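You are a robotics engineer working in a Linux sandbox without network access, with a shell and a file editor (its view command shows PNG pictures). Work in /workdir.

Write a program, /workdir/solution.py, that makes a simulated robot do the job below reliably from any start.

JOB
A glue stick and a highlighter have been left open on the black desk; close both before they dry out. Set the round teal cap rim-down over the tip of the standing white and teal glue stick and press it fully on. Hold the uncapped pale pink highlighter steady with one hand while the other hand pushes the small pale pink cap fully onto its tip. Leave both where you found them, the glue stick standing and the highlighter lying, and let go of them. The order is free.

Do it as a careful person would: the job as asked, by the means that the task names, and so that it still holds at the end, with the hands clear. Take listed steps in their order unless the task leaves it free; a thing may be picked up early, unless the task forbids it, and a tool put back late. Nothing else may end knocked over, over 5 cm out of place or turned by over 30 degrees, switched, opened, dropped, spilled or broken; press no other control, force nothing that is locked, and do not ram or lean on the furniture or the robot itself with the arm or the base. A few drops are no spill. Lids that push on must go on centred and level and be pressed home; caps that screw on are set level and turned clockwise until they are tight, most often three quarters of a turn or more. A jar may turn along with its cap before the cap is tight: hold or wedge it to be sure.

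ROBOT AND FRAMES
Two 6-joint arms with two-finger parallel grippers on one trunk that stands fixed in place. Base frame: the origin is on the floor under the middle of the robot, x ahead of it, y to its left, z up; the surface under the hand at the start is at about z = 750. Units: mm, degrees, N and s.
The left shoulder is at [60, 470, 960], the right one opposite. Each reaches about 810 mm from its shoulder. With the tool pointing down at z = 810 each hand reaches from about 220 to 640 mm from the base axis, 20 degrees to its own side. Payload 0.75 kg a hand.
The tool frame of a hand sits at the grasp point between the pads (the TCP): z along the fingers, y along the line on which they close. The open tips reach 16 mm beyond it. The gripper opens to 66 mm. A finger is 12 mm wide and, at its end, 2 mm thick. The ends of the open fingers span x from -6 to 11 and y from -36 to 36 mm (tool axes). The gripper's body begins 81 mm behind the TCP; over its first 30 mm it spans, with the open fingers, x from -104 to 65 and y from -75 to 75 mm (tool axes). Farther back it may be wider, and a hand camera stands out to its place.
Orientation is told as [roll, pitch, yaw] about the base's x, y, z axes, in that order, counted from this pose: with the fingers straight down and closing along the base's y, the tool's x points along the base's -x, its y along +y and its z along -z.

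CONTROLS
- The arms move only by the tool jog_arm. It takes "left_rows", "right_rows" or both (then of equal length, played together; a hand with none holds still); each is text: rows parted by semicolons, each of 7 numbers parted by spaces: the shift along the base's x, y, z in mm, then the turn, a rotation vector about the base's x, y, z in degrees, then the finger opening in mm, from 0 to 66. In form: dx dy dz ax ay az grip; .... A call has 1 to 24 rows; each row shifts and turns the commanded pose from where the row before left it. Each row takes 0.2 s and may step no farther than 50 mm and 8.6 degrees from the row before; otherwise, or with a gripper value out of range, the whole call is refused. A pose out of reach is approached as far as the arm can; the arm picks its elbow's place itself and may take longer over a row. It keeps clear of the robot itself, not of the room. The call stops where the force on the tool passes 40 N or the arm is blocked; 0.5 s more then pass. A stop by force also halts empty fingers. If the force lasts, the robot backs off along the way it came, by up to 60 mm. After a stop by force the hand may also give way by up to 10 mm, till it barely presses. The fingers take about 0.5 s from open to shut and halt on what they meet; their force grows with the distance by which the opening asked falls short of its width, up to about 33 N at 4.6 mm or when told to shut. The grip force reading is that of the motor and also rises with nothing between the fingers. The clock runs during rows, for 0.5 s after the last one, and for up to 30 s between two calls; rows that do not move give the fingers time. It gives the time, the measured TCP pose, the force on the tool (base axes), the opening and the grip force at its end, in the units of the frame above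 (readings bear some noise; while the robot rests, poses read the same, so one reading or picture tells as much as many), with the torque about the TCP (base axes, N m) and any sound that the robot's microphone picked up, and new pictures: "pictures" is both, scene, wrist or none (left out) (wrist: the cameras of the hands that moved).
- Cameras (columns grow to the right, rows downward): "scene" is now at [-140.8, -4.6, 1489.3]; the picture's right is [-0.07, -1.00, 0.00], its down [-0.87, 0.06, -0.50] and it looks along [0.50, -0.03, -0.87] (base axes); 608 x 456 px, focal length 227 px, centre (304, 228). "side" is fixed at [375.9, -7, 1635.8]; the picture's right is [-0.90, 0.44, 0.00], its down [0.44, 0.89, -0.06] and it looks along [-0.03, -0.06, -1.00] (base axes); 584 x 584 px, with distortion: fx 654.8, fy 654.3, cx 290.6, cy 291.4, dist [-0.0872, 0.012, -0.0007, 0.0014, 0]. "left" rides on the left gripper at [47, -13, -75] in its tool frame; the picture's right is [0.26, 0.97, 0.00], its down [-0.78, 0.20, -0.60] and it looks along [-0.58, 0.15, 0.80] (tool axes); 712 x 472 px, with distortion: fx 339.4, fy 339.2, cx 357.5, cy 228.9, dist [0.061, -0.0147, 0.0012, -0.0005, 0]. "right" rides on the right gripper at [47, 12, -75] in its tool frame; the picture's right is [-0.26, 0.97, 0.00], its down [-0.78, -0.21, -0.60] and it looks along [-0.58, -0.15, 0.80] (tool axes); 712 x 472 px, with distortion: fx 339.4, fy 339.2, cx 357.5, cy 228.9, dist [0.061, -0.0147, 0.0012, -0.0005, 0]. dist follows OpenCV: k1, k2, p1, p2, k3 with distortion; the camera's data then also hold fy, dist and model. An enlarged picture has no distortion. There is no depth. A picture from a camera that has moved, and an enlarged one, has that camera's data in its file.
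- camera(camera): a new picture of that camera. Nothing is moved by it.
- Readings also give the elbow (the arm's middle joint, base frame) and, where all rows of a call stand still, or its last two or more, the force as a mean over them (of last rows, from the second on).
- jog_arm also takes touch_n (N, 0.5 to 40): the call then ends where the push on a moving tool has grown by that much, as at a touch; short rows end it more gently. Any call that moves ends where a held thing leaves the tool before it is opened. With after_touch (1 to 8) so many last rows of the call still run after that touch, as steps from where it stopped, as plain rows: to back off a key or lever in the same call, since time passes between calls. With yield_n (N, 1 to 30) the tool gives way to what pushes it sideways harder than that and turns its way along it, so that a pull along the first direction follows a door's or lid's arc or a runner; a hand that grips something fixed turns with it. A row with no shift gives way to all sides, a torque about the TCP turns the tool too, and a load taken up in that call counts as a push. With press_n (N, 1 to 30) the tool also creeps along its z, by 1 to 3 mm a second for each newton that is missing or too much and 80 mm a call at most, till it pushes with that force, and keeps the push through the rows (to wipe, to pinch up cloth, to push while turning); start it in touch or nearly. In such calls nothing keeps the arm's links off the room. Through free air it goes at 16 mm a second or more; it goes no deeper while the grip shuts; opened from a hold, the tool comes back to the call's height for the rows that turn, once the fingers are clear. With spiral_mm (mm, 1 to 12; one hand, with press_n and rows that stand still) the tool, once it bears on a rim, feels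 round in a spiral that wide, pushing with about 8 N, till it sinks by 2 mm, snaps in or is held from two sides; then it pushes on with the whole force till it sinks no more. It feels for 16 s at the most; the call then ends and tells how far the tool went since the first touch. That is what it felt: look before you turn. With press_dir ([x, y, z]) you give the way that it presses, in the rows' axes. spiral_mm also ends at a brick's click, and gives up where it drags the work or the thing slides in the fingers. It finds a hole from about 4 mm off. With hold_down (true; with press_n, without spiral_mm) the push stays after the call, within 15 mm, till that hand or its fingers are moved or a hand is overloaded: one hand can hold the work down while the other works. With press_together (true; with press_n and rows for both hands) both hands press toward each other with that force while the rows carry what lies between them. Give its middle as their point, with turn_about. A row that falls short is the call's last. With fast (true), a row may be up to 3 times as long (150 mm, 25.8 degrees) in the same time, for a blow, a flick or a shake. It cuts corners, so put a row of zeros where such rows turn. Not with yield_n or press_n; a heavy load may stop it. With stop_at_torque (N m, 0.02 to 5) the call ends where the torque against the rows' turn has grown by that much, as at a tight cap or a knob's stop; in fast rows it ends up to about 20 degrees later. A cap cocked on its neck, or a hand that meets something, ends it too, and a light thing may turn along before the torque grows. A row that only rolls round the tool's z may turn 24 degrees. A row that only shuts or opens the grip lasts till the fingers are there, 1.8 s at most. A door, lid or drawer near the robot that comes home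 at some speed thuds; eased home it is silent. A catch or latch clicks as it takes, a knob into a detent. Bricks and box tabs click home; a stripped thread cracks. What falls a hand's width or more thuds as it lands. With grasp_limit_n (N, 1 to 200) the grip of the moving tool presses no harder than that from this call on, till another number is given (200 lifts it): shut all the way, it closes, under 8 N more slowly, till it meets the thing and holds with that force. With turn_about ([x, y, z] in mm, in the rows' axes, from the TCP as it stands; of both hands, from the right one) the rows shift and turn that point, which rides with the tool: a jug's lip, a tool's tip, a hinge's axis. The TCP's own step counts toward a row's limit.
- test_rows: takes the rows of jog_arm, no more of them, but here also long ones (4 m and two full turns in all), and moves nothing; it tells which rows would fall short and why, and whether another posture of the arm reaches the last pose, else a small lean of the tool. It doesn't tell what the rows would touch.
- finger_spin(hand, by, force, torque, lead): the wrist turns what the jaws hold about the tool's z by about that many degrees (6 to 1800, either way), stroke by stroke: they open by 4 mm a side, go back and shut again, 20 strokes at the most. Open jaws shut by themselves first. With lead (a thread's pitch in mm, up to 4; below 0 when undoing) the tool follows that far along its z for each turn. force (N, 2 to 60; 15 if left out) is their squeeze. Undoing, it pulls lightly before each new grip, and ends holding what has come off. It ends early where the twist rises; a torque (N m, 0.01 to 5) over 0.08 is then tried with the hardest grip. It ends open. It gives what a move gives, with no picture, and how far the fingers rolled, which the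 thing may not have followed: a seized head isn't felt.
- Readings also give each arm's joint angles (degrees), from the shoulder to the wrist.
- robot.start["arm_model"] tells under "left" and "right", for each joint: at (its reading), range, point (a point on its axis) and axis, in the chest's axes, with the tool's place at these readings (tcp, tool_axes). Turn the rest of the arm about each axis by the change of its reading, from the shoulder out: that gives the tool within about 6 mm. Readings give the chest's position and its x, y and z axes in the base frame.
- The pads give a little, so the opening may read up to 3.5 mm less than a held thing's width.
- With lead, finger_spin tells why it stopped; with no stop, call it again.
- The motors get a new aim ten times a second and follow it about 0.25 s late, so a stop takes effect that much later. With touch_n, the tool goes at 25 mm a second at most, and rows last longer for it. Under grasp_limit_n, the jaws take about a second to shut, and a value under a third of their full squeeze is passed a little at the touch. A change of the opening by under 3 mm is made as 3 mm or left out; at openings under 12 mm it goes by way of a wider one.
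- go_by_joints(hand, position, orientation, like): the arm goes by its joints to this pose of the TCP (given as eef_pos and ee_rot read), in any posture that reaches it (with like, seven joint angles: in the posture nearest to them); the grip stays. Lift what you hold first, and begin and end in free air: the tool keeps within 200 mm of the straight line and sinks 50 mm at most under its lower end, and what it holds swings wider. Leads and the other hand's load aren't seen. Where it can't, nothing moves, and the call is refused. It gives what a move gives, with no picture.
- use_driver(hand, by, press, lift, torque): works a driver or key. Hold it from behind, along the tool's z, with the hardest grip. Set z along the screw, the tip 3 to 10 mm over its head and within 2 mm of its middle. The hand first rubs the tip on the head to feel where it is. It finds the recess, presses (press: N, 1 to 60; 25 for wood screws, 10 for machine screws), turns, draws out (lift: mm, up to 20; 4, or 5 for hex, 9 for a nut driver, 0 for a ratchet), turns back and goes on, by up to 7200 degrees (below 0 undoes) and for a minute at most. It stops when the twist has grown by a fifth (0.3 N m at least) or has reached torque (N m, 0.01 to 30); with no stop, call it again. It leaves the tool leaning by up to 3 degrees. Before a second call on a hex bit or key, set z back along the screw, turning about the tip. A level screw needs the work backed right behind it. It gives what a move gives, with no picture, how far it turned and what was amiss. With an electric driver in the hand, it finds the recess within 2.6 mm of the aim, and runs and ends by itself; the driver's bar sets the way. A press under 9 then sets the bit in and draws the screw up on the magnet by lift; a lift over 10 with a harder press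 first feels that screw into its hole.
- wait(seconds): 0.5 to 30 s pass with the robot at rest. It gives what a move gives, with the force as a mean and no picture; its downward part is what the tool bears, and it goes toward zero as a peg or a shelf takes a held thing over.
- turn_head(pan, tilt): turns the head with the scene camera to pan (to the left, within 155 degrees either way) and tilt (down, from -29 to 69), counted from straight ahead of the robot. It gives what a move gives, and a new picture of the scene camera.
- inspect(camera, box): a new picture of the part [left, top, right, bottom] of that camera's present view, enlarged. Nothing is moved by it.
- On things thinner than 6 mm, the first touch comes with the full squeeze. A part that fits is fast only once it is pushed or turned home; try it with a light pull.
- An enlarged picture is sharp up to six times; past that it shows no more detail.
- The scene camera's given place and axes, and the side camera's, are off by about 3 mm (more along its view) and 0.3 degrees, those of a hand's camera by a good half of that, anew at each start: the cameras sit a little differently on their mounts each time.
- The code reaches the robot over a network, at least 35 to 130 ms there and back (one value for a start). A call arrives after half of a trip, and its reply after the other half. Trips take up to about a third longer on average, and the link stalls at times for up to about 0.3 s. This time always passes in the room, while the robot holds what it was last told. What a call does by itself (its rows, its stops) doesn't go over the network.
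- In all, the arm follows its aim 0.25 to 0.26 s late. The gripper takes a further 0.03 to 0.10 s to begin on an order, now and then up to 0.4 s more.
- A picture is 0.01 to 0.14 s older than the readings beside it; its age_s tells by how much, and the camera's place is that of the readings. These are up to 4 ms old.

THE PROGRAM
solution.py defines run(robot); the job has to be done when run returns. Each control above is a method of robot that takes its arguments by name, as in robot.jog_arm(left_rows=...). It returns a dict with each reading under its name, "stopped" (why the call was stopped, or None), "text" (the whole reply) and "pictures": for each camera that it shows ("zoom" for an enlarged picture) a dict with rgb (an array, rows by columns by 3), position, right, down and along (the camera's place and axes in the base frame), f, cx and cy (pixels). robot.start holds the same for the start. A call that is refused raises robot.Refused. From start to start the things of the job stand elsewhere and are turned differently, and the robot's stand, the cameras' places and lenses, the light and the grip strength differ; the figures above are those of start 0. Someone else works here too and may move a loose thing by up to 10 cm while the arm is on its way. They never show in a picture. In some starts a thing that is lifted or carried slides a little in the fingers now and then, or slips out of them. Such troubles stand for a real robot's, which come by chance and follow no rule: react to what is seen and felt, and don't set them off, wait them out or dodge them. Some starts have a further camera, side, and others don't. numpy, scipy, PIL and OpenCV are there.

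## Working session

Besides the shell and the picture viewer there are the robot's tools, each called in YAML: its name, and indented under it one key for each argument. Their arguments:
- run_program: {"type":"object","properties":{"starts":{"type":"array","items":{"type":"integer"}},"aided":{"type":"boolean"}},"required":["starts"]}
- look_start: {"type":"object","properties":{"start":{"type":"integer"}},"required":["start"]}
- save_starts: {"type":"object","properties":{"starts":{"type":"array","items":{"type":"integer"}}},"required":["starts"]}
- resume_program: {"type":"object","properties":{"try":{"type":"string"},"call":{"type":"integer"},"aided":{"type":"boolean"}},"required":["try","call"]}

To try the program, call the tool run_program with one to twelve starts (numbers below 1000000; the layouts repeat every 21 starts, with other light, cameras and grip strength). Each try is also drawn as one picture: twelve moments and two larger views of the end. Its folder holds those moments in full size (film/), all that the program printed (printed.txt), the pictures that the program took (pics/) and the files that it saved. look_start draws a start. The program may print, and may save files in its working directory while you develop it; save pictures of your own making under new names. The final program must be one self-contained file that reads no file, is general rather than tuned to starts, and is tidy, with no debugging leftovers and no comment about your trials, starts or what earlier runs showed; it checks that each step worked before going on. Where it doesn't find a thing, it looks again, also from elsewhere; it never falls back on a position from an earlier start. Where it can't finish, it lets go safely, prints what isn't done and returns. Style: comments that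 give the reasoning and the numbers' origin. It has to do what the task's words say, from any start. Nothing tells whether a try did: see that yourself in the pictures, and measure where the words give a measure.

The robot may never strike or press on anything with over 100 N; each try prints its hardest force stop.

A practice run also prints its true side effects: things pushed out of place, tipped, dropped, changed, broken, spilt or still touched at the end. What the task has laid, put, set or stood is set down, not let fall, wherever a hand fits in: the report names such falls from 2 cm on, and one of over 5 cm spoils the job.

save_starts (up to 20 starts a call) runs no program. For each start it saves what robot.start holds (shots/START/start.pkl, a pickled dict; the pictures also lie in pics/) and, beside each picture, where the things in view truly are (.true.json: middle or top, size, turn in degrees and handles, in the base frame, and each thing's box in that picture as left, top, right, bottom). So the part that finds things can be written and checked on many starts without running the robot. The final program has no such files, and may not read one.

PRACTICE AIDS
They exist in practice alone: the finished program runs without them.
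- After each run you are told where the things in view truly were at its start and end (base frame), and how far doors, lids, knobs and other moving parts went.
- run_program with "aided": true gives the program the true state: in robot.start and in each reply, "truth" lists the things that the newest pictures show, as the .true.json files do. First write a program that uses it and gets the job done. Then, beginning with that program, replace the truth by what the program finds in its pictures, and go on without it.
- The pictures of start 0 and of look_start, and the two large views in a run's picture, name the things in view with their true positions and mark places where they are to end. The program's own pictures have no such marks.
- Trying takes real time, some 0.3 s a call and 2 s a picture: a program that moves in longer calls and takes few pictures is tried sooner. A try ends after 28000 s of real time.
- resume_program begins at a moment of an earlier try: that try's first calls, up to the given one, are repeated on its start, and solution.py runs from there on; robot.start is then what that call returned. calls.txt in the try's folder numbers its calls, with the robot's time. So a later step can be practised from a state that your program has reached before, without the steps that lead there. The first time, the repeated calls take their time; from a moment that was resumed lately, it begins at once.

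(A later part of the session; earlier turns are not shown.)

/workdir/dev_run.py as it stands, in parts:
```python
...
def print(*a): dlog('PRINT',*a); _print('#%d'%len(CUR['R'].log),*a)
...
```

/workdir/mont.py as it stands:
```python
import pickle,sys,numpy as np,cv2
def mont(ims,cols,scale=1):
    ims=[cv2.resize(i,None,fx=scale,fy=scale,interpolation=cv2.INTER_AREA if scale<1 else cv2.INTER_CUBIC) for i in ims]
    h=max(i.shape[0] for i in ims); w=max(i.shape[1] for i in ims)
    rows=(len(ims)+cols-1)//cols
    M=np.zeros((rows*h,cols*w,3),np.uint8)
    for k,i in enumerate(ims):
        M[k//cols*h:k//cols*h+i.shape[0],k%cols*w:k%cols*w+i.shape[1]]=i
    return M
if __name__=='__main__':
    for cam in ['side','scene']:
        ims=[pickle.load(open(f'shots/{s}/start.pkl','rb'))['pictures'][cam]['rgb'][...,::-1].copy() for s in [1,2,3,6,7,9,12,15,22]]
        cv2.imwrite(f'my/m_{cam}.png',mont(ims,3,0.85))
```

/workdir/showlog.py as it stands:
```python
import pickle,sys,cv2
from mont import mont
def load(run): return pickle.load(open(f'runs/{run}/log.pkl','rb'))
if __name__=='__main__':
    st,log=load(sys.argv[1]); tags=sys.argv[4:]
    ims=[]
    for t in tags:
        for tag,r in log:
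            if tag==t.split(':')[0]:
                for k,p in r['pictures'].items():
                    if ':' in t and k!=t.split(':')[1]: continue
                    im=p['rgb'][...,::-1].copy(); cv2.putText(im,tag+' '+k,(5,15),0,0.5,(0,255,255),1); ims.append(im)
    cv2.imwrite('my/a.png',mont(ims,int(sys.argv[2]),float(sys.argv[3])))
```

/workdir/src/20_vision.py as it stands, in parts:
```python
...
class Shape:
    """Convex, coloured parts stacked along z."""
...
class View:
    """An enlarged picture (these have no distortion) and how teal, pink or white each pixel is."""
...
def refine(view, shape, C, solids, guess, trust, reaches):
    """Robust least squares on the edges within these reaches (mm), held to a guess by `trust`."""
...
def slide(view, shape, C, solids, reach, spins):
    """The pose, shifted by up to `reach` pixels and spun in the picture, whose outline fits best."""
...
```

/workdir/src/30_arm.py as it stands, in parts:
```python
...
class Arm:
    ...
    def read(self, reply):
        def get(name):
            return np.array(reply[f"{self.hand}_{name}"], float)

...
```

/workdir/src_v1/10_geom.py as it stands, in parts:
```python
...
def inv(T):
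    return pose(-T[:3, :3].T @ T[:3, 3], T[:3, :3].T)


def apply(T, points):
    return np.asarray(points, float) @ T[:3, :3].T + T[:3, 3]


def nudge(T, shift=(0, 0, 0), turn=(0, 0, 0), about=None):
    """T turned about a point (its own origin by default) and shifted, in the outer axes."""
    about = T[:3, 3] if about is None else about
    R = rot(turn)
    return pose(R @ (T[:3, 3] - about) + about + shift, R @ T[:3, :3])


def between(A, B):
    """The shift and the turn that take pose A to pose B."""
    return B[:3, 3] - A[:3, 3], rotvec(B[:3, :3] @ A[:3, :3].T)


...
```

```bash
cd /workdir; cut -c1-170 runs/022_start8/dev.txt | sed 's/  */ /g' | awk -F'[# ]' '($2>=88 && $2<=125) || ($2>=205 && $2<=262)' | grep -v RIM
```

```text
#88 l swung [ 304.1 325. 1013.9] q [ 29.8 -20.6 120.3 0.3 70.5 1.3] off [ 0.4 0.1 0.2 0.4 -1.3 -1.6] t 74.3
#88 > survey
#91 s glue stick ok 0.77 n235 [ 0.5 1.3 -0.8] [-0.1 -1.3 -1.5] doubt [4.4 0.2] err [-2.3 -0.4 7.4] tilt 0
#92 s highlighter ok 0.95 n274 [-0.8 -0.6 -1.1] [-0.9 0.3 0.4] doubt [10.3 10. ] err [-2.5 -0.3 0. ] tilt 90
#93 s pink cap ok 0.93 n70 [ 1. 0.7 -1.3] [-0.3 1.2 1.4] doubt [ 4.3 10. ] err [-2.7 0.1 -0.1] tilt 0
#93 > close_highlighter
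#93 > move right pink cap
#93 > pick right pink cap
#94 r grip 32.0 gap 31.8 0.1
#94 > travel right
#98 r swung [ 444.6 -144.5 859.8] q [ 29.3 41.5 70.5 29.3 78.5 -112.6] off [0. 0. 0. 0. 0. 0.] t 90.1
#98 > watch
#99 s glue stick ok 0.78 n235 [-0.1 0. 0. ] [-0. -3.7 -4.6] doubt [1.8 0.2] err [-2.3 -0.4 7.4] tilt 0
#100 s highlighter ok 0.95 n274 [-0.1 -0. -1.3] [-0.8 0.1 0.3] doubt [1.7 0.4] err [-2.3 -0.1 0. ] tilt 90
#101 s pink cap ok 0.93 n70 [-0.1 0. -0.7] [-0.3 0.1 0.1] doubt [1.7 4.3] err [-2.7 0.2 -0.1] tilt 0
#102 r go [ 449.4 -141.8 866.9] err [ 0.9 0.3 0.5 -0.1 0.1 0.2] F [-15.7 -7.8 -1.8] gap 31.8 
#103 r pink cap NO 0.56 n144 [ -3.8 -11.2 -8.2] [-0.7 -0.6 -0.9] doubt [37.1 7.1] err [-2.7 0.2 -0.1] tilt 0
#104 r pink cap NO 0.57 n127 [ -3.7 -11.2 -8.3] [-0.7 -0.3 -1. ] doubt [45.8 8.5] err [-2.7 0.2 -0.1] tilt 0
#104 PRINT Beginning anew: the pink cap is not where it was.
#104 > recover
#104 > travel right
#108 r swung [ 305.4 -324.9 1009.7] q [ 30.2 -19.9 120.7 0.6 68.6 -0.1] off [0. 0. 0. 0. 0. 0.] t 97.2
#108 > survey
#111 s glue stick ok 0.76 n235 [ 0.4 1. -0.5] [0. 2.4 3.2] doubt [4.3 0.2] err [-2.1 -0.3 7.4] tilt 0
#112 s highlighter ok 0.95 n274 [-0.8 -0.7 -0.5] [-0.9 0.3 0.4] doubt [10.3 10. ] err [-2.3 -0.1 0. ] tilt 90
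#113 s pink cap ok 0.93 n70 [ 0.9 0.5 -1. ] [-0.2 1.1 1.3] doubt [ 4.3 10. ] err [-2.6 0.2 -0.1] tilt 0
#113 > close_highlighter
#113 > move right pink cap
#113 > pick right pink cap
#114 r grip 32.0 gap 31.8 0.1
#114 > travel right
#118 r swung [ 445. -145.7 860.2] q [ 29.3 41.4 70.4 28.8 78.6 -112. ] off [0. 0. 0. 0. 0. 0.] t 111.9
#118 > watch
#119 s glue stick ok 0.79 n237 [-0. -0. 0.1] [ 0.1 -4.2 -5.3] doubt [1.6 0.2] err [-2.1 -0.3 7.4] tilt 0
#120 s highlighter ok 0.95 n274 [-0. -0. -0.9] [-0.8 0.1 0.2] doubt [1.5 0.4] err [-2.2 -0. 0. ] tilt 90
#121 s pink cap ok 0.93 n70 [-0.1 0. -0.6] [-0.3 0.2 0.2] doubt [1.5 4.3] err [-2.6 0.2 -0.1] tilt 0
#122 r go [ 448.9 -141.6 865.6] err [ 0.2 0.4 -0.8 0.5 0.1 0.1] F [-13.6 -6.7 1.3] gap 31.8 
#123 r pink cap ok 0.62 n94 [ -3.8 -10.9 -7.4] [-1.6 0.6 -1.7] doubt [61.6 11.2] err [-2.6 0.2 -0.1] tilt 0
#124 r go [ 432.9 -123.5 827.6] err [ 0.5 1.6 2. 0.6 -0.5 0.1] F [6.1 3.5 4.8] gap 31.8 
#125 r go [ 431.7 -125.1 824.3] err [-0.7 -0. -1.3 0.2 -0.1 0.2] F [-12.3 -6.5 2.9] gap 31.8 
#205 r highlighter ok 0.85 n173 [0.4 0.2 0.1] [0.5 0.1 0.4] doubt [2.8 2.1] err [-2.5 -0. 0.5] tilt 90
#205 > travel right
#206 r go [387.8 -91. 906.6] err [ 1.1 1.5 -2. -0.2 0.5 -0.3] F [-1.9 -2.8 -9.7] gap 10.7 
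#210 r swung [ 397.9 -55.7 1014.7] q [ 51.4 20.9 122.2 -1.3 -63.6 -1. ] off [-0.6 -0.4 1. 1.2 -0.8 0.9] t 200.4
#210 > watch
#211 s glue stick ok 0.82 n236 [0. 0. 0.] [0.1 0.3 0.6] doubt [1.3 0.2] err [-1.9 -0.4 7.4] tilt 0
#212 s highlighter NO 0.16 n210 [-1.1 3. 0.7] [ 0.5 0.5 -0.8] doubt [20. 4.2] err [-14.6 -16. -1.3] tilt 19
#212 s highlighter NO 0.15 n215 [-1.1 3. 0.7] [ 0.4 0.6 -0.9] doubt [20. 4.4] err [-14.6 -16. -1.3] tilt 19
#212 > lower right
#213 r highlighter NO 0.42 n175 [-0.4 0.4 0.4] [-0.1 -1.1 0.1] doubt [1.5 1.5] err [-15.5 -16.6 -1.5] tilt 19
#213 r highlighter ok 0.88 n222 [-0.3 -1.1 4.8] [-16.6 1.5 1.3] doubt [5.1 3.2] err [-3.7 -3.7 2.7] tilt 19
#214 r go [386.3 -70.6 881. ] err [-1.6 -3.6 -1.3 0. 0. -0.1] F [-3.4 -2.3 6.6] gap 10.7 
#215 r go [387.1 -68.5 880.5] err [-0.8 -1.6 -1.8 -0.1 0.4 -0. ] F [-6.5 -9.9 6. ] gap 10.7 
#216 r go [387.2 -67.7 878.2] err [-0.7 -0.8 0.9 -0.3 0.3 -0. ] F [-7.2 -7.9 8.5] gap 10.7 
#217 r go [387.5 -67. 874.6] err [-0.4 -0. 2.3 0. 0.1 -0.1] F [-5.9 -8.7 8.8] gap 10.7 
#218 r go [387.9 -67. 869.5] err [ 0. -0. 2.2 0.1 -0.1 0.1] F [-7.2 -7.5 8.2] gap 10.7 
#219 r go [387.4 -68. 863.6] err [-0.5 -1. 1.3 -0.1 0.1 -0.1] F [-5.5 -7.7 9. ] gap 10.7 
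#220 r go [386.6 -68.1 858.6] err [-1.2 -1.1 1.3 -0.2 0.1 -0. ] F [-5.9 -7.8 8.3] gap 10.7 
#221 r go [387.5 -67.5 855.2] err [-0.4 -0.5 2.9 0.1 -0. 0.1] F [-8.3 -7.5 10.1] gap 10.7 
#222 r go [387.7 -67.2 854.7] err [-0.2 -0.3 7.4 0.5 -0.5 -0. ] F [-6.1 -9.3 11.4] gap 10.7 
#223 r go [387.8 -66. 853.9] err [-0. 0.9 11.6 0.9 -1. -0. ] F [ -7.4 -11. 15.4] gap 10.7 
#224 r go [388.6 -65.3 854.7] err [ 0.7 1.6 3.9 0.4 -0.4 -0.1] F [ 2.5 4.1 -10. ] gap 10.7 
#224 > cap_on left highlighter
#224 > travel left
#225 l swung [347.6 -5.9 935.2] q [ 62. 26.8 79. -13. 53. 29.5] off [ 0.7 0.7 -0.9 -0.5 -0.2 -0.3] t 215.2
#225 > watch
#226 s glue stick NO 0.10 n101 [ 0.3 -0. 0. ] [0. 0.2 0.3] doubt [1.3 0.1] err [-27.9 -45.4 36.4] tilt 90
#228 l go [343.3 -2.2 949.6] err [ 0. 0.9 1. 0.3 -0.1 0.2] F [ 10.9 -18.2 -1.3] gap 10.7 
#229 l pink cap ok 0.84 n120 [ 0.1 -0.2 0.7] [0.2 0. 0.2] doubt [1. 1.1] err [-2.7 -0.9 -0.5] tilt 1
#229 l highlighter NO 0.16 n118 [ 26.4 -14.9 -72.8] [-3.2 14.1 3.8] doubt [23.8 5. ] err [-11.1 -11.5 -2.4] tilt 27
#229 l highlighter NO 0.19 n119 [ 26.9 -15. -45.9] [-4.2 12.3 6. ] doubt [23.9 5.1] err [-11.1 -11.5 -2.4] tilt 27
#230 l pink cap ok 0.85 n121 [ 0.1 -0.1 0.5] [0.2 0. 0.1] doubt [0.7 1. ] err [-2. -0.7 -0.8] tilt 1
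#230 l highlighter NO 0.00 n0 [0. 0. 0.] [0. 0. 0.] doubt [36.4 6.9] err [-11.1 -11.5 -2.4] tilt 27
#230 l highlighter NO 0.00 n0 [0. 0. 0.] [0. 0. 0.] doubt [36.5 7.2] err [-11.1 -11.5 -2.4] tilt 27
#230 PRINT Beginning anew: the highlighter is not where it was.
#230 > recover
#230 > stand_by left
#230 > travel left
#231 l swung [569.7 161.4 828.6] q [30.1 40.8 76.2 2.6 38.3 -1.5] off [ 0.7 0.7 -0.8 -0.5 -0.3 -0.3] t 223.6
#232 l go [577. 159.7 820.7] err [ 0.5 -0.2 0.3 -0.2 -0.1 0.1] F [-17.7 10.5 2.9] gap 10.7 
#232 > put_back right
#232 > travel right
#233 r go [392.4 -64.5 996.7] err [ 3.8 1.1 1.4 0.2 -0.1 -0.3] F [ -3.2 -2.9 -10.5] gap 10.7 
#237 r swung [388.8 -90.4 926.4] q [49.2 35.1 63.2 0.2 85.9 2.3] off [-0.7 -0.3 0.9 1.3 -0.8 0.8] t 232.8
#237 > watch
#238 s glue stick NO 0.00 n0 [0. 0. 0.] [0. 0. 0.] doubt [1.3 0.1] err [-29.9 -46.4 36.4] tilt 90
#240 s glue stick ok 0.96 n250 [ 1.9 -0.8 0.2] [ 0. -1.2 -1.5] doubt [ 9.4 10. ] err [0.6 6.9 0.6] tilt 90
#240 PRINT While letting go: the glue stick has been moved.
#240 > stand_by left
#240 > travel left
#241 l swung [577.8 158.7 819.5] q [30.3 43.2 73.7 0.5 38.2 0.4] off [ 0.7 0.7 -0.8 -0.5 -0.3 -0.3] t 238.3
#242 l go [577.8 158.3 819.5] err [ 1.3 -1.6 -0.9 -0.1 -0.2 0.2] F [ 18.9 -11.3 -5. ] gap 10.7 
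#242 > put_back right
#242 > travel right
#243 r swung [389.7 -88.6 831.4] q [49.1 41.3 71. 0.4 71.8 2.2] off [-0.6 -0.3 0.9 1.3 -0.7 0.8] t 240.2
#243 > watch
#244 s glue stick ok 0.96 n250 [-0. 0. -0.3] [ 0. -0.1 0. ] doubt [1.3 0.5] err [0.6 6.9 0.7] tilt 90
#244 > lower right
#245 r highlighter NO 0.59 n225 [-1.1 1.4 0.7] [-2.7 -1.3 3.4] doubt [2.3 1.6] err [-4.1 -3.1 12.2] tilt 63
#245 r highlighter NO 0.77 n255 [ -0.8 2.7 -10.5] [-21.4 3. 3.5] doubt [5.4 3.3] err [-4.1 -3.1 12.2] tilt 63
#246 r go [389. -89.9 799.7] err [ 0.1 1. 2.8 0.5 -0.4 -0.3] F [2.1 1.9 6.3] gap 10.7 
#247 r go [389.9 -90.7 790.4] err [ 1. 0.1 -1.4 0.5 -0.2 0.1] F [-2.3 -1.7 4.7] gap 10.7 
#248 r go [388.4 -91.8 784.8] err [-0.5 -1. -2. 0. 0.2 0.3] F [-1.8 -4.4 5.5] gap 10.7 
#249 r go [388.3 -90.5 778.2] err [-0.6 0.4 -3.7 0.2 0.1 0.4] F [1.5 1.4 4.3] gap 10.7 
#250 r go [388.3 -90. 774.6] err [-0.6 0.9 -2.2 0.4 -0.1 0.4] F [ -8.4 -10.1 5.2] gap 10.7 
#251 r go [388.4 -90.1 774.5] err [-0.5 0.8 2.7 0.4 -0.1 0.4] F [ 3.9 6. 11.9] gap 10.7 
#252 r go [389. -89.6 774. ] err [ 0.1 1.3 7.2 0.5 -0.2 0.4] F [-5. -3. 17.4] gap 10.7 
#253 r go [389.3 -89.3 774. ] err [ 0.4 1.6 12.2 0.6 -0.3 0.4] F [-12.4 -12.1 20.6] gap 10.7 
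#254 r go [389.5 -89.2 774. ] err [ 0.6 1.7 3. 0.7 -0.4 0.4] F [-0.4 1.6 11.4] gap 10.7 
#254 > let_go right
#255 r grip 32.0 gap 31.8 0.1
#256 r go [391.2 -90.6 816.9] err [-2.4 -3.2 -7.3 -0.5 0.6 0.1] F [-4.2 -3.7 -8.5] gap 31.8 
#256 > travel right
#258 r swung [ 307. -321.2 1011.4] q [ 31. -19.1 119.1 -0.2 69.4 -1.1] off [-0.6 -0.4 1. 1.2 -0.8 0.9] t 255.3
#258 > put_back left
#258 > travel left
#259 l go [576.4 161.5 833. ] err [-1.4 1.7 -6.2 0.3 0.6 0.1] F [-1.2 -0.1 -8.8] gap 10.7 
#260 l swung [376.6 -14.2 856. ] q [56.2 35.3 80.4 0.3 39.9 -1.1] off [ 0.7 0.7 -0.8 -0.5 -0.3 -0.3] t 257.7
#260 > watch
#261 s glue stick NO 0.00 n0 [0. 0. 0.] [0. 0. 0.] doubt [1.2 0.3] err [0.6 6.9 0.7] tilt 90
```

View /workdir/runs/022_start8/film.png

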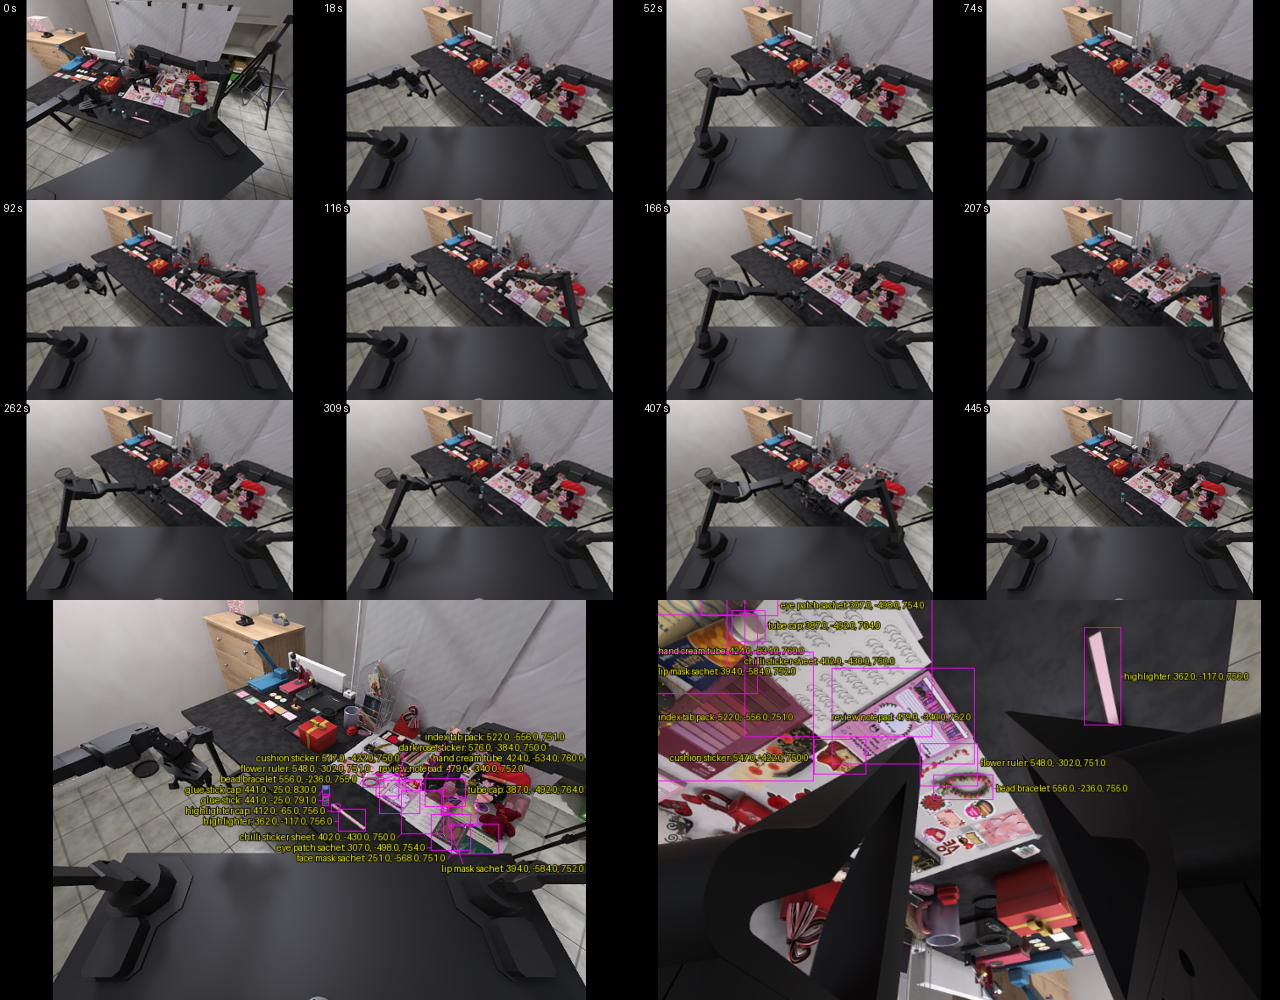

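```bash
cd /workdir; cat showfits.py; python3 - <<'E'
import pickle,numpy as np
st,log=pickle.load(open('runs/022_start8/log.pkl','rb'))
for i,(_,r) in enumerate(log,1):
    if 195<=i<=246:
        tr={t['name']:t for t in r.get('truth') or []}
        s=''
        for n in ('glue stick','highlighter'):
            if n in tr: s+=' %s %s tilt %s'%(n,tr[n]['centre'],tr[n].get('tilt'))
        print(i,r['call'][0],r['clock'],r.get('heard'),s)
E
```

```text
from devlib import *
# usage: showfits.py RUN cols scale n n n ...   (call numbers; none = all)
st,log=load(sys.argv[1]); want=[int(v) for v in sys.argv[4:]]; ims=[]
for k,(tag,r) in enumerate(log,1):
    if want and k not in want: continue
    for cam,p in r['pictures'].items():
        im=p['rgb'][...,::-1].copy()
        if 'fits' in r:
            v=View(p)
            for f in r['fits']:
                sh=Shape(f["shape"],"teal" in [c for c,_ in f["shape"]]); im=draw(v,sh,f['C'],f['solids'],im)
            if '-m' in __import__('os').environ.get('OPT',''):
                g=np.stack(np.meshgrid(np.arange(0,v.size[0],8),np.arange(0,v.size[1],8)),-1).reshape(-1,2)
                P=np.c_[(g-v.centre)/v.f,np.ones(len(g))]*400
                for u in g[hidden(P,r['fits'][0]['solids'][:4])]: im[u[1],u[0]]=(255,255,0)
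        cv2.putText(im,'#%d '%k+' '.join('%.2f'%f['share'] for f in r.get('fits',[])),(5,22),0,0.8,(0,255,255),2); ims.append(im)
cv2.imwrite('my/a.png',mont(ims,int(sys.argv[2]),float(sys.argv[3])))
195 jog_arm 182.7 None  glue stick [437.0, -18.0, 791.0] tilt 0 highlighter [364.0, -116.0, 756.0] tilt 90Traceback (most recent call last):
  File "<stdin>", line 9, in <module>
KeyError: 'clock'
```

```bash
cd /workdir; cat > t23.py <<'E'
import pickle,sys,numpy as np
st,log=pickle.load(open('runs/%s/log.pkl'%sys.argv[1],'rb'))
a,b=int(sys.argv[2]),int(sys.argv[3]); last={}
for i,(_,r) in enumerate(log,1):
    if a<=i<=b:
        tr={t['name']:t for t in r.get('truth') or []}
        s=''
        for n in ('glue stick','glue stick cap','highlighter','highlighter cap'):
            if n in tr:
                v=(tuple(tr[n]['centre']),tr[n].get('tilt'))
                if last.get(n)!=v: s+=' | %s %s t%s'%(n,[int(x) for x in v[0]],v[1])
                last[n]=v
        if s or r.get('heard'): print(i,r['call'][0],r.get('clock'),r.get('heard') or '',s)
E
python3 t23.py 022_start8 195 246; python3 showfits.py 022_start8 3 0.6 205 211 212 213 226 229 103 104 123
```

```text
195 jog_arm 182.7   | glue stick [437, -18, 791] t0 | glue stick cap [437, -18, 830] t0 | highlighter [364, -116, 756] t90 | highlighter cap [576, 166, 809] t0
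199 jog_arm 185.5   | highlighter cap [576, 166, 808] t0
202 jog_arm 188.3   | highlighter cap [575, 166, 808] t0
204 jog_arm 190.1   | highlighter cap [575, 166, 807] t0
206 jog_arm 194.9   | highlighter [365, -114, 878] t73
207 go_by_joints 196.3   | highlighter [381, -93, 887] t50 | highlighter cap [575, 166, 806] t0
208 go_by_joints 197.6   | highlighter [395, -71, 907] t27
209 go_by_joints 199.0   | highlighter [409, -49, 950] t4
210 go_by_joints 200.4   | highlighter [421, -30, 982] t19
212 inspect None   | highlighter [420, -29, 982] t19
213 inspect None   | highlighter [420, -29, 981] t19 | highlighter cap [575, 166, 805] t0
214 jog_arm 205.9   | glue stick [463, 18, 762] t90 | glue stick cap [485, 50, 762] t90 | highlighter [409, -42, 846] t25
215 jog_arm 206.7   | highlighter [410, -40, 845] t25
216 jog_arm 207.4   | highlighter [410, -39, 843] t25
217 jog_arm 208.3   | glue stick [464, 19, 762] t90 | glue stick cap [486, 51, 762] t90 | highlighter [410, -39, 840] t25
218 jog_arm 209.1   | glue stick [464, 23, 763] t89 | glue stick cap [482, 57, 763] t89 | highlighter [411, -38, 835] t26
219 jog_arm 209.8   | glue stick [462, 25, 762] t90 | glue stick cap [479, 59, 762] t90 | highlighter [411, -39, 829] t26
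220 jog_arm 210.6   | highlighter [410, -40, 824] t26 | highlighter cap [575, 166, 804] t0
221 jog_arm 211.4   | highlighter [411, -39, 820] t26 | highlighter cap [574, 166, 804] t0
222 jog_arm 212.2   | glue stick cap [479, 60, 762] t90 | highlighter [411, -38, 820] t27
223 jog_arm 212.9   | glue stick [463, 27, 762] t90 | glue stick cap [481, 61, 762] t90 | highlighter [412, -37, 820] t27
225 go_by_joints 215.2   | highlighter cap [349, -4, 923] t2
226 inspect None   | highlighter cap [349, -3, 923] t2
227 inspect None   | highlighter cap [348, -3, 923] t2
228 jog_arm 220.3   | highlighter [412, -37, 821] t27 | highlighter cap [344, 0, 937] t1
230 inspect None   | highlighter cap [343, 0, 937] t1
231 go_by_joints 223.6   | highlighter cap [569, 165, 815] t1
232 jog_arm 224.4   | highlighter cap [577, 164, 807] t0
233 jog_arm 227.2   | glue stick [465, 28, 762] t90 | glue stick cap [483, 63, 762] t90 | highlighter [416, -35, 964] t27 | highlighter cap [578, 163, 807] t0
234 go_by_joints 228.7   | highlighter [407, -55, 926] t5
235 go_by_joints 230.0   | highlighter [393, -75, 919] t15 | highlighter cap [578, 162, 807] t0
236 go_by_joints 231.4   | highlighter [379, -95, 902] t39
237 go_by_joints 232.8   | highlighter [366, -113, 893] t63
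240 inspect None   | highlighter [366, -112, 893] t63
241 go_by_joints 238.3   | highlighter [367, -112, 894] t63 | highlighter cap [578, 163, 806] t0
242 jog_arm 239.1   | highlighter cap [578, 162, 806] t0
243 go_by_joints 240.2   | highlighter [367, -111, 797] t63 | highlighter cap [578, 163, 806] t0
246 jog_arm 242.8   | highlighter [364, -115, 774] t76 | highlighter cap [578, 164, 806] t0
```

View /workdir/my/a.png

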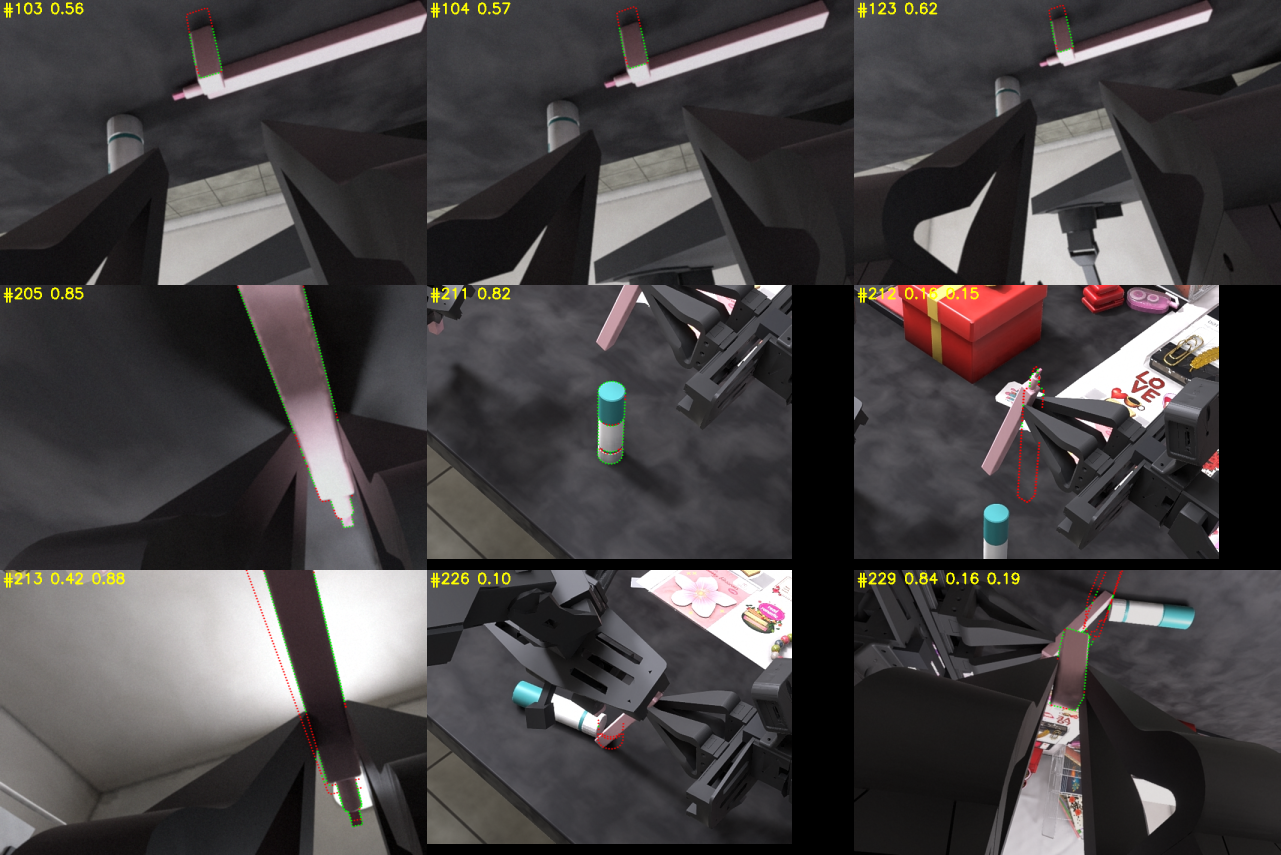

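```bash
cd /workdir; cat devlib.py; cat t15.py; cat > t24.py <<'E'
from devlib import *
st,log=load('022_start8')
for k in (103,104,123):
    r=log[k-1][1]; v=View(r['pictures']['zoom']); f=r['fits'][0]; sh=Shape(f['shape'],False)
    guess,spread,so=f['guess'],f['spread'],f['solids']
    trust=np.linalg.inv(4*spread+np.eye(6)); mm,deg=(np.sqrt(np.linalg.eigvalsh(M)[-1]) for M in (spread[:3,:3],spread[3:5,3:5]))
    reach=min((3*mm+2)/max(apply(guess,sh.middle)[2],50),0.35)*v.f
    C=slide(v,sh,guess,so,reach,min(deg+2,6)*np.array([0,-1,1,-2,2]))
    print(k,'slide',np.r_[between(guess,C)].round(1),'fit',np.r_[between(guess,f['C'])].round(1),f['share'],'reach',reach)
    fine=(1.5,1,.6,.4,.4)
    for d in (-12,-6,0,6,12):
        for pre in ((4,4,2.5),(2.5,),()):
            ft=refine(v,sh,nudge(C,C[:3,2]*d),so,guess,trust,pre+fine); print('  ',d,pre,np.r_[between(guess,ft.C)].round(1),round(ft.share,2))
E
python3 t24.py; grep -h "NO" runs/02[012]_start*/dev.txt | grep -v " s " | cut -c1-150 | sed 's/  */ /g' | head -50
```

```text
import glob,pickle,sys,time
for _f in sorted(glob.glob('/workdir/src/*.py')): exec(compile(open(_f).read(),_f,'exec'))
from showlog import load
from mont import mont
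np.set_printoptions(precision=2,suppress=True,linewidth=170)
SH={'glue stick':STICK,'glue stick cap':TEAL_CAP,'highlighter':PEN,'highlighter cap':PINK_CAP}
def true_pose(t):
    c=np.array(t['centre'])
    if t['name']=='highlighter':
        R=rot([0,0,t['yaw']+90])@rot([0,90,0]); return pose(c+R[:,2]*53.5,R)
    return pose([c[0],c[1],750],rot([0,0,t['yaw']]))
def draw(view,shape,C,solids=(),im=None,col=(0,255,255)):
    im=np.ascontiguousarray(view.rgb[...,::-1]).astype(np.uint8) if im is None else im
    try:
        l=Outline(view,shape,C,solids,5)
        at,iv,ok=find_edges(view,l,C,3)
    except Exception: return im
    for u,a,o in zip(view.pixels(apply(C,l.points)),at,ok):
        cv2.circle(im,tuple(int(v) for v in u*16),12,(0,255,0) if o and np.linalg.norm(u-a)<1.2 else (0,0,255),-1,cv2.LINE_AA,4)
    return im
def plot(series,w=620,h=150,title=''):
    im=np.full((h,w,3),255,np.uint8); lo=min(np.nanmin(s) for s in series); hi=max(np.nanmax(s) for s in series)+1e-9
    cols=[(200,80,0),(0,100,255),(0,160,0),(160,0,160)]
    for s,c in zip(series,cols):
        pts=np.c_[45+np.arange(len(s))*(w-50)/max(1,len(s)-1),h-8-(np.array(s)-lo)/(hi-lo)*(h-16)]
        cv2.polylines(im,[(pts*16).astype(np.int32)],False,c,1,cv2.LINE_AA,4)
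        for p in pts: cv2.circle(im,tuple(int(v*16) for v in p),24,c,-1,cv2.LINE_AA,4)
    cv2.putText(im,'%.2f'%hi,(0,12),0,.4,(0,0,0)); cv2.putText(im,'%.2f'%lo,(0,h-4),0,.4,(0,0,0)); cv2.putText(im,title,(0,h//2),0,.4,(0,0,0))
    return im
from devlib import *
ims=[]
for run in sys.argv[1:]:
    st,log=load(run)
    class Fake: start=st
    W=Job(Fake); k=[i for i,(t,r) in enumerate(log) if r['call'][0]=='turn_head'][0]
    tr={t['name']:t for t in st['truth']}; tr.update(log[k][1].get('truth0',{}))
    for a in W.arms.values(): a.read(log[k][1])
    W.head_lens=log[k][1]['pictures']['scene']; v=View(log[k+1][1]['pictures']['zoom']); im=v.rgb[...,::-1].astype(np.uint8).copy()
    TN={'glue stick':'glue stick','teal cap':'glue stick cap','highlighter':'highlighter','pink cap':'highlighter cap'}
    spots=box(np.arange(190,700,3),np.arange(-330,260,3),(0,))
    for j,t in enumerate(W.things):
        t0=time.time(); poses=lying(t.shape,range(0,360,5)) if t is W.pen else standing(t.shape)
        c=search(v,t.shape,poses,spots,W.solids('scene',t)); Tt=true_pose(tr[TN[t.name]])
        print(run,t.name,'%.1fs'%(time.time()-t0),'f %.0f dark %.0f'%(v.f,v.dark),[np.r_[(T[:2,3]-Tt[:2,3]),round(between(Tt,T)[1][2])] for T in c])
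        if c:
            W.put(t,c[0],[4,4,.3,.1,.1,6]); im=draw(v,t.shape,inv(v.T)@c[0],(),im)
    ims.append(im)
cv2.imwrite('my/a.png',mont(ims,2,1.0))
103 slide [ -3.1 -11.5  -6.4   3.7  -0.8  -0.3] fit [ -3.8 -11.2  -8.2  -0.7  -0.6  -0.9] 0.5613426123892226 reach 186.68999999999997
   -12 (4, 4, 2.5) [ -3.8 -11.   -8.6  -0.8  -0.7  -0.8] 0.57
   -12 (2.5,) [ -3.8 -11.1  -8.6  -0.6  -0.8  -0.8] 0.57
   -12 () [ -4.2 -13.   -7.8   0.1  -1.   -0.9] 0.46
   -6 (4, 4, 2.5) [ -3.8 -11.2  -8.2  -0.7  -0.6  -0.9] 0.56
   -6 (2.5,) [ -3.8 -11.2  -8.2  -0.7  -0.6  -0.9] 0.56
   -6 () [ -3.8 -11.   -8.6  -0.8  -0.7  -0.8] 0.57
   0 (4, 4, 2.5) [ -3.8 -11.2  -8.2  -0.7  -0.6  -0.9] 0.56
   0 (2.5,) [-3.3 -9.6 -6.1 -0.5  1.2 -1.5] 0.53
   0 () [-3.3 -9.5 -6.2 -0.6  1.1 -1.5] 0.53
   6 (4, 4, 2.5) [ -1.9  -0.2 -12.    5.    0.6  -1.9] 0.81
   6 (2.5,) [-2.2 -3.7 -7.9  2.6  2.1 -2.2] 0.74
   6 () [-1.9 -2.1 -8.1  0.1  2.3 -1.8] 0.74
   12 (4, 4, 2.5) [ -1.9  -0.2 -12.    5.    0.6  -1.9] 0.81
   12 (2.5,) [ -1.9  -0.2 -12.    5.    0.6  -1.9] 0.81
   12 () [ -1.9  -0.2 -12.    5.    0.6  -1.9] 0.81
104 slide [ -3.2 -11.5  -6.4   3.7  -0.8  -0.3] fit [ -3.7 -11.2  -8.3  -0.7  -0.3  -1. ] 0.5716841586615277 reach 164.185
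   -12 (4, 4, 2.5) [ -3.7 -11.2  -8.3  -0.7  -0.3  -1. ] 0.57
   -12 (2.5,) [ -3.8 -11.6  -8.2  -0.1  -0.5  -1.1] 0.49
   -12 () [ -3.9 -12.3  -6.3   0.1   0.5  -1.5] 0.54
   -6 (4, 4, 2.5) [ -3.7 -11.2  -8.3  -0.7  -0.3  -1. ] 0.57
   -6 (2.5,) [ -3.7 -11.2  -8.3  -0.7  -0.3  -1. ] 0.57
   -6 () [ -3.7 -10.9  -8.9  -0.8  -0.5  -0.8] 0.57
   0 (4, 4, 2.5) [ -3.7 -11.2  -8.3  -0.7  -0.3  -1. ] 0.57
   0 (2.5,) [-3.3 -9.9 -6.9  0.3  0.8 -1.4] 0.55
   0 () [-3.4 -9.9 -7.1  0.1  0.8 -1.4] 0.56
   6 (4, 4, 2.5) [ -1.8  -0.4 -11.8   5.6   1.   -2.1] 0.8
   6 (2.5,) [-1.9 -2.8 -6.9 -0.7  3.2 -2.1] 0.76
   6 () [-2.2 -3.2 -8.9  1.9  1.7 -2. ] 0.7
   12 (4, 4, 2.5) [ -1.8  -0.4 -11.8   5.6   1.   -2.1] 0.8
   12 (2.5,) [ -1.8  -0.4 -11.8   5.6   1.   -2.1] 0.8
   12 () [ -1.8  -0.4 -11.8   5.6   1.   -2.1] 0.8
123 slide [ -3.1 -11.4  -6.4   3.7  -0.8  -0.3] fit [ -3.8 -10.9  -7.4  -1.6   0.6  -1.7] 0.6177706024356007 reach 125.195
   -12 (4, 4, 2.5) [ -3.8 -10.8  -7.3  -1.7   0.6  -1.7] 0.62
   -12 (2.5,) [ -3.9 -12.   -5.7  -0.5   1.1  -2.2] 0.63
   -12 () [ -4.1 -12.3  -5.   -0.5   1.2  -2.7] 0.58
   -6 (4, 4, 2.5) [ -3.8 -10.9  -7.4  -1.6   0.6  -1.7] 0.62
   -6 (2.5,) [ -3.8 -10.9  -7.3  -1.7   0.6  -1.7] 0.62
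   -6 () [ -3.8 -10.8  -7.3  -1.7   0.6  -1.7] 0.62
   0 (4, 4, 2.5) [ -3.8 -10.9  -7.4  -1.6   0.6  -1.7] 0.62
   0 (2.5,) [ -3.8 -10.9  -7.4  -1.6   0.6  -1.7] 0.62
   0 () [ -3.3 -12.2   1.8   0.1   6.2  -4.2] 0.61
   6 (4, 4, 2.5) [ -1.7   1.1 -13.4   2.6   1.   -2.1] 0.81
   6 (2.5,) [-2.2 -3.5 -8.3  1.8  2.8 -2.7] 0.72
   6 () [-2.2 -3.3 -8.7  1.6  2.6 -2.6] 0.7
   12 (4, 4, 2.5) [ -1.7   1.1 -13.3   2.7   1.   -2.1] 0.81
   12 (2.5,) [ -1.7   1.1 -13.4   2.7   1.   -2.1] 0.81
   12 () [ -1.7   1.1 -13.4   2.7   1.   -2.1] 0.81
#146 l teal cap NO 0.58 n191 [-0. 0. 0.1] [ 1. -5.6 3. ] doubt [0.1 0.1] err [ 3.2 1.4 -0.1] tilt 0
#221 r pink cap NO 0.59 n86 [-0.6 0.8 -0. ] [-0.3 -0.4 -0.8] doubt [1. 1.1] err [ 0.3 -0.7 2.7] tilt 2
#69 l teal cap NO 0.31 n199 [-0.7 0. 0.1] [-0.8 7.5 -4.2] doubt [0.2 0.3] err [ 2.9 4.9 -4.3] tilt 1
#146 l pink cap NO 0.57 n146 [-0. 0. -0.1] [ 0.1 0.2 -0.2] doubt [0.3 0.6] err [ 0.4 -0.3 0. ] tilt 3
#148 l pink cap NO 0.59 n147 [-0.1 0.1 -0.2] [ 0.1 0.2 -0.2] doubt [0.3 0.6] err [ 0.2 -0.9 0.4] tilt 3
#150 l pink cap NO 0.58 n144 [-0. -0.1 0.2] [ 0.1 -0.1 -0.1] doubt [0.3 0.6] err [ 0.6 0.2 -0.4] tilt 2
#150 l teal cap NO 0.58 n191 [-0. 0. 0.3] [ 1.9 -10.6 2.4] doubt [0.1 0.1] err [-5. -1.4 0.9] tilt 1
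#153 l teal cap NO 0.57 n187 [-0. -0. 0.3] [ 2. -10. 2.1] doubt [0.1 0.1] err [-5.3 -1.7 0. ] tilt 0
#171 l teal cap NO 0.50 n180 [-0.1 0.8 0.7] [-1.2 4.3 -1.1] doubt [0.1 0.1] err [-5.9 -1.8 -1.3] tilt 1
#88 l teal cap NO 0.69 n201 [ 0.3 -1.1 -0.1] [-1. 7.4 -3.8] doubt [0.2 0.3] err [ 4.5 1.1 -0.4] tilt 0
#88 l teal cap NO 0.46 n200 [ 0.6 0.2 -2.7] [-1.7 1.8 0.1] doubt [4.1 3. ] err [ 4.5 1.1 -0.4] tilt 0
#82 l teal cap NO 0.65 n204 [ 0.1 -1. 0.1] [-1.6 3.8 -1.7] doubt [0.1 0.2] err [-2.9 0.2 -0.4] tilt 1
#103 r pink cap NO 0.56 n144 [ -3.8 -11.2 -8.2] [-0.7 -0.6 -0.9] doubt [37.1 7.1] err [-2.7 0.2 -0.1] tilt 0
#104 r pink cap NO 0.57 n127 [ -3.7 -11.2 -8.3] [-0.7 -0.3 -1. ] doubt [45.8 8.5] err [-2.7 0.2 -0.1] tilt 0
#213 r highlighter NO 0.42 n175 [-0.4 0.4 0.4] [-0.1 -1.1 0.1] doubt [1.5 1.5] err [-15.5 -16.6 -1.5] tilt 19
#229 l highlighter NO 0.16 n118 [ 26.4 -14.9 -72.8] [-3.2 14.1 3.8] doubt [23.8 5. ] err [-11.1 -11.5 -2.4] tilt 27
#229 l highlighter NO 0.19 n119 [ 26.9 -15. -45.9] [-4.2 12.3 6. ] doubt [23.9 5.1] err [-11.1 -11.5 -2.4] tilt 27
#230 l highlighter NO 0.00 n0 [0. 0. 0.] [0. 0. 0.] doubt [36.4 6.9] err [-11.1 -11.5 -2.4] tilt 27
#230 l highlighter NO 0.00 n0 [0. 0. 0.] [0. 0. 0.] doubt [36.5 7.2] err [-11.1 -11.5 -2.4] tilt 27
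#245 r highlighter NO 0.59 n225 [-1.1 1.4 0.7] [-2.7 -1.3 3.4] doubt [2.3 1.6] err [-4.1 -3.1 12.2] tilt 63
#245 r highlighter NO 0.77 n255 [ -0.8 2.7 -10.5] [-21.4 3. 3.5] doubt [5.4 3.3] err [-4.1 -3.1 12.2] tilt 63
#406 l pink cap NO 0.89 n121 [ 0.2 -1.5 0.8] [-0.4 -0. 0. ] doubt [0.5 0.7] err [-7.5 -0.5 6.3] tilt 2
#71 l teal cap NO 0.49 n171 [0. 1.5 0. ] [-1.3 5.5 -1.3] doubt [0.2 0.3] err [-1.6 -5.2 -3.9] tilt 2
#71 l teal cap NO 0.54 n170 [-0.2 2.2 0.8] [-5.7 -0.4 -1. ] doubt [4.1 3. ] err [-1.6 -5.2 -3.9] tilt 2
#173 r highlighter NO 0.43 n182 [-0.3 0.2 -0.4] [-0.4 -1.6 0.8] doubt [1.5 1.2] err [ -7.7 -16.2 -0.8] tilt 18
```

```bash
cd /workdir; grep -l "#173 r highlighter NO" runs/022*/dev.txt; for r in 022_start9 022_start10 022_start8 021_start3 021_start5 021_start6 021_start7 021_start9 020_start1 020_start4; do echo "== $r"; python3 - $r <<'E'
import pickle,sys,re
st,log=pickle.load(open('runs/%s/log.pkl'%sys.argv[1],'rb'))
L=open('runs/%s/dev.txt'%sys.argv[1]).read().split('\n')
for j,l in enumerate(L):
    m=re.match(r'#(\d+) > pick (\w+) highlighter',l)
    if m:
        g=next((int(re.match(r'#(\d+)',x)[1]) for x in L[j:] if 'grip 0' in x),None)
        if not g: continue
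        out=[]
        for i in range(g,min(g+9,len(log))):
            r=log[i-1][1]; tr={t['name']:t for t in r.get('truth') or []}
            if 'highlighter' in tr and r['call'][0]!='inspect':
                h=m[2]; out.append('%s z%.0f pen%d t%s pitch%s F%.0f gap%.1f'%(r['call'][0][:3],r[h+'_eef_pos'][2],tr['highlighter']['centre'][2],tr['highlighter']['tilt'],[round(v) for v in r[h+'_ee_rot'][:2]],r[h+'_gripper_force'],r[h+'_finger_gap']))
        print(g,' | '.join(out[:4]))
E
done
```

```text
== 022_start9
163 jog z767 pen756 t90 pitch[1, -8] F33 gap10.8 | jog z801 pen790 t90 pitch[0, -8] F33 gap10.8 | go_ z836 pen799 t55 pitch[4, -30] F1 gap11.9 | go_ z875 pen830 t30 pitch[6, -52] F32 gap11.2
== 022_start10
145 jog z768 pen756 t90 pitch[-2, -7] F24 gap11.1 | jog z806 pen794 t91 pitch[-2, -6] F23 gap11.1 | go_ z835 pen814 t69 pitch[-2, -28] F23 gap11.1 | go_ z871 pen842 t47 pitch[-4, -49] F23 gap11.1
== 022_start8
204 jog z769 pen756 t90 pitch[-1, -9] F29 gap10.7 | jog z908 pen878 t73 pitch[-1, -8] F29 gap10.7 | go_ z929 pen887 t50 pitch[0, -32] F29 gap10.7 | go_ z952 pen907 t27 pitch[0, -54] F29 gap10.7
372 jog z770 pen756 t90 pitch[-1, -9] F29 gap10.7 | jog z908 pen892 t87 pitch[-1, -9] F29 gap10.7 | go_ z906 pen881 t68 pitch[0, -28] F29 gap10.7 | go_ z906 pen872 t47 pitch[0, -46] F30 gap10.7
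== 021_start3
274 jog z767 pen756 t90 pitch[0, -6] F32 gap10.8 | jog z936 pen925 t90 pitch[0, -7] F32 gap10.8 | go_ z900 pen875 t59 pitch[1, -38] F32 gap10.8 | go_ z904 pen872 t29 pitch[-1, -68] F32 gap10.8
350 jog z767 pen756 t90 pitch[-1, -6] F32 gap10.8 | jog z939 pen926 t86 pitch[-1, -7] F32 gap10.8 | go_ z902 pen874 t52 pitch[0, -38] F32 gap10.8 | go_ z906 pen873 t22 pitch[-2, -68] F32 gap10.8
== 021_start5
109 jog z772 pen756 t90 pitch[1, -7] F29 gap10.9 | jog z979 pen963 t90 pitch[1, -7] F29 gap10.9 | go_ z926 pen896 t61 pitch[4, -36] F29 gap10.9 | go_ z929 pen892 t31 pitch[4, -66] F29 gap10.9
== 021_start6
168 jog z767 pen756 t90 pitch[0, -6] F25 gap11.2 | jog z1039 pen1028 t90 pitch[0, -6] F25 gap10.8 | go_ z990 pen966 t61 pitch[2, -36] F26 gap10.8 | go_ z988 pen958 t31 pitch[0, -65] F25 gap10.8
== 021_start7
199 jog z768 pen756 t90 pitch[2, -8] F33 gap10.8 | jog z1031 pen1020 t90 pitch[2, -7] F33 gap10.8 | go_ z999 pen970 t56 pitch[5, -41] F33 gap10.8 | go_ z1010 pen972 t26 pitch[14, -71] F34 gap10.8
280 jog z768 pen756 t90 pitch[2, -8] F33 gap10.8 | jog z1033 pen1021 t90 pitch[2, -9] F34 gap10.8 | go_ z1000 pen968 t56 pitch[7, -42] F33 gap10.8 | go_ z1008 pen966 t27 pitch[19, -71] F33 gap10.8
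362 jog z768 pen756 t90 pitch[2, -8] F33 gap10.8 | jog z1033 pen1021 t90 pitch[2, -8] F33 gap10.8 | go_ z996 pen967 t57 pitch[6, -41] F33 gap10.8 | go_ z1002 pen965 t27 pitch[16, -70] F34 gap10.8
440 jog z767 pen756 t90 pitch[2, -8] F33 gap10.8 | jog z834 pen756 t90 pitch[2, -8] F26 gap0.0 | jog z834 pen756 t90 pitch[2, -8] F0 gap45.0 | go_ z1003 pen756 t90 pitch[3, -10] F0 gap45.0
503 jog z768 pen756 t90 pitch[1, -8] F33 gap10.8 | jog z1030 pen1019 t91 pitch[1, -6] F33 gap10.8 | go_ z987 pen960 t59 pitch[5, -39] F33 gap10.8 | go_ z993 pen955 t26 pitch[16, -68] F33 gap10.8
577 jog z767 pen756 t90 pitch[2, -8] F33 gap10.8 | jog z1037 pen1023 t86 pitch[2, -8] F34 gap10.8 | go_ z989 pen957 t54 pitch[6, -40] F33 gap10.8 | go_ z992 pen952 t25 pitch[16, -69] F33 gap10.8
== 021_start9
220 jog z768 pen756 t90 pitch[1, -8] F33 gap10.8 | jog z932 pen920 t90 pitch[1, -8] F33 gap10.8 | go_ z913 pen884 t59 pitch[5, -40] F32 gap10.8 | go_ z921 pen883 t29 pitch[7, -70] F33 gap10.8
290 jog z767 pen756 t90 pitch[1, -8] F33 gap10.8 | jog z935 pen923 t90 pitch[2, -8] F34 gap10.8 | go_ z913 pen885 t59 pitch[5, -40] F33 gap10.8 | go_ z920 pen884 t29 pitch[6, -70] F33 gap10.8
362 jog z767 pen756 t90 pitch[2, -8] F33 gap10.8 | jog z935 pen924 t90 pitch[2, -8] F33 gap10.8 | go_ z914 pen886 t59 pitch[5, -40] F33 gap10.8 | go_ z921 pen884 t29 pitch[6, -70] F33 gap10.8
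447 jog z768 pen756 t90 pitch[1, -8] F33 gap10.8 | jog z828 pen756 t90 pitch[1, -7] F26 gap0.0 | jog z828 pen756 t90 pitch[1, -7] F0 gap45.4 | go_ z1006 pen756 t90 pitch[3, -10] F0 gap45.4
505 jog z767 pen756 t90 pitch[2, -8] F33 gap10.8 | jog z936 pen925 t90 pitch[2, -8] F33 gap10.8 | go_ z914 pen886 t58 pitch[5, -40] F33 gap10.8 | go_ z921 pen884 t29 pitch[5, -70] F33 gap10.8
584 jog z767 pen756 t90 pitch[2, -8] F33 gap10.8 | jog z934 pen922 t90 pitch[1, -9] F33 gap10.8 | go_ z915 pen886 t58 pitch[5, -40] F33 gap10.8 | go_ z923 pen885 t28 pitch[6, -70] F33 gap10.8
== 020_start1
194 jog z766 pen756 t90 pitch[-2, -8] F33 gap10.9 | jog z934 pen924 t90 pitch[-2, -8] F33 gap10.9 | go_ z902 pen874 t59 pitch[3, -39] F33 gap10.9 | go_ z908 pen870 t29 pitch[4, -69] F33 gap10.9
== 020_start4
91 jog z768 pen756 t90 pitch[1, -7] F27 gap10.9 | jog z996 pen984 t90 pitch[2, -7] F27 gap10.9 | go_ z940 pen914 t61 pitch[5, -36] F27 gap10.9 | go_ z945 pen912 t31 pitch[12, -66] F28 gap10.9
```

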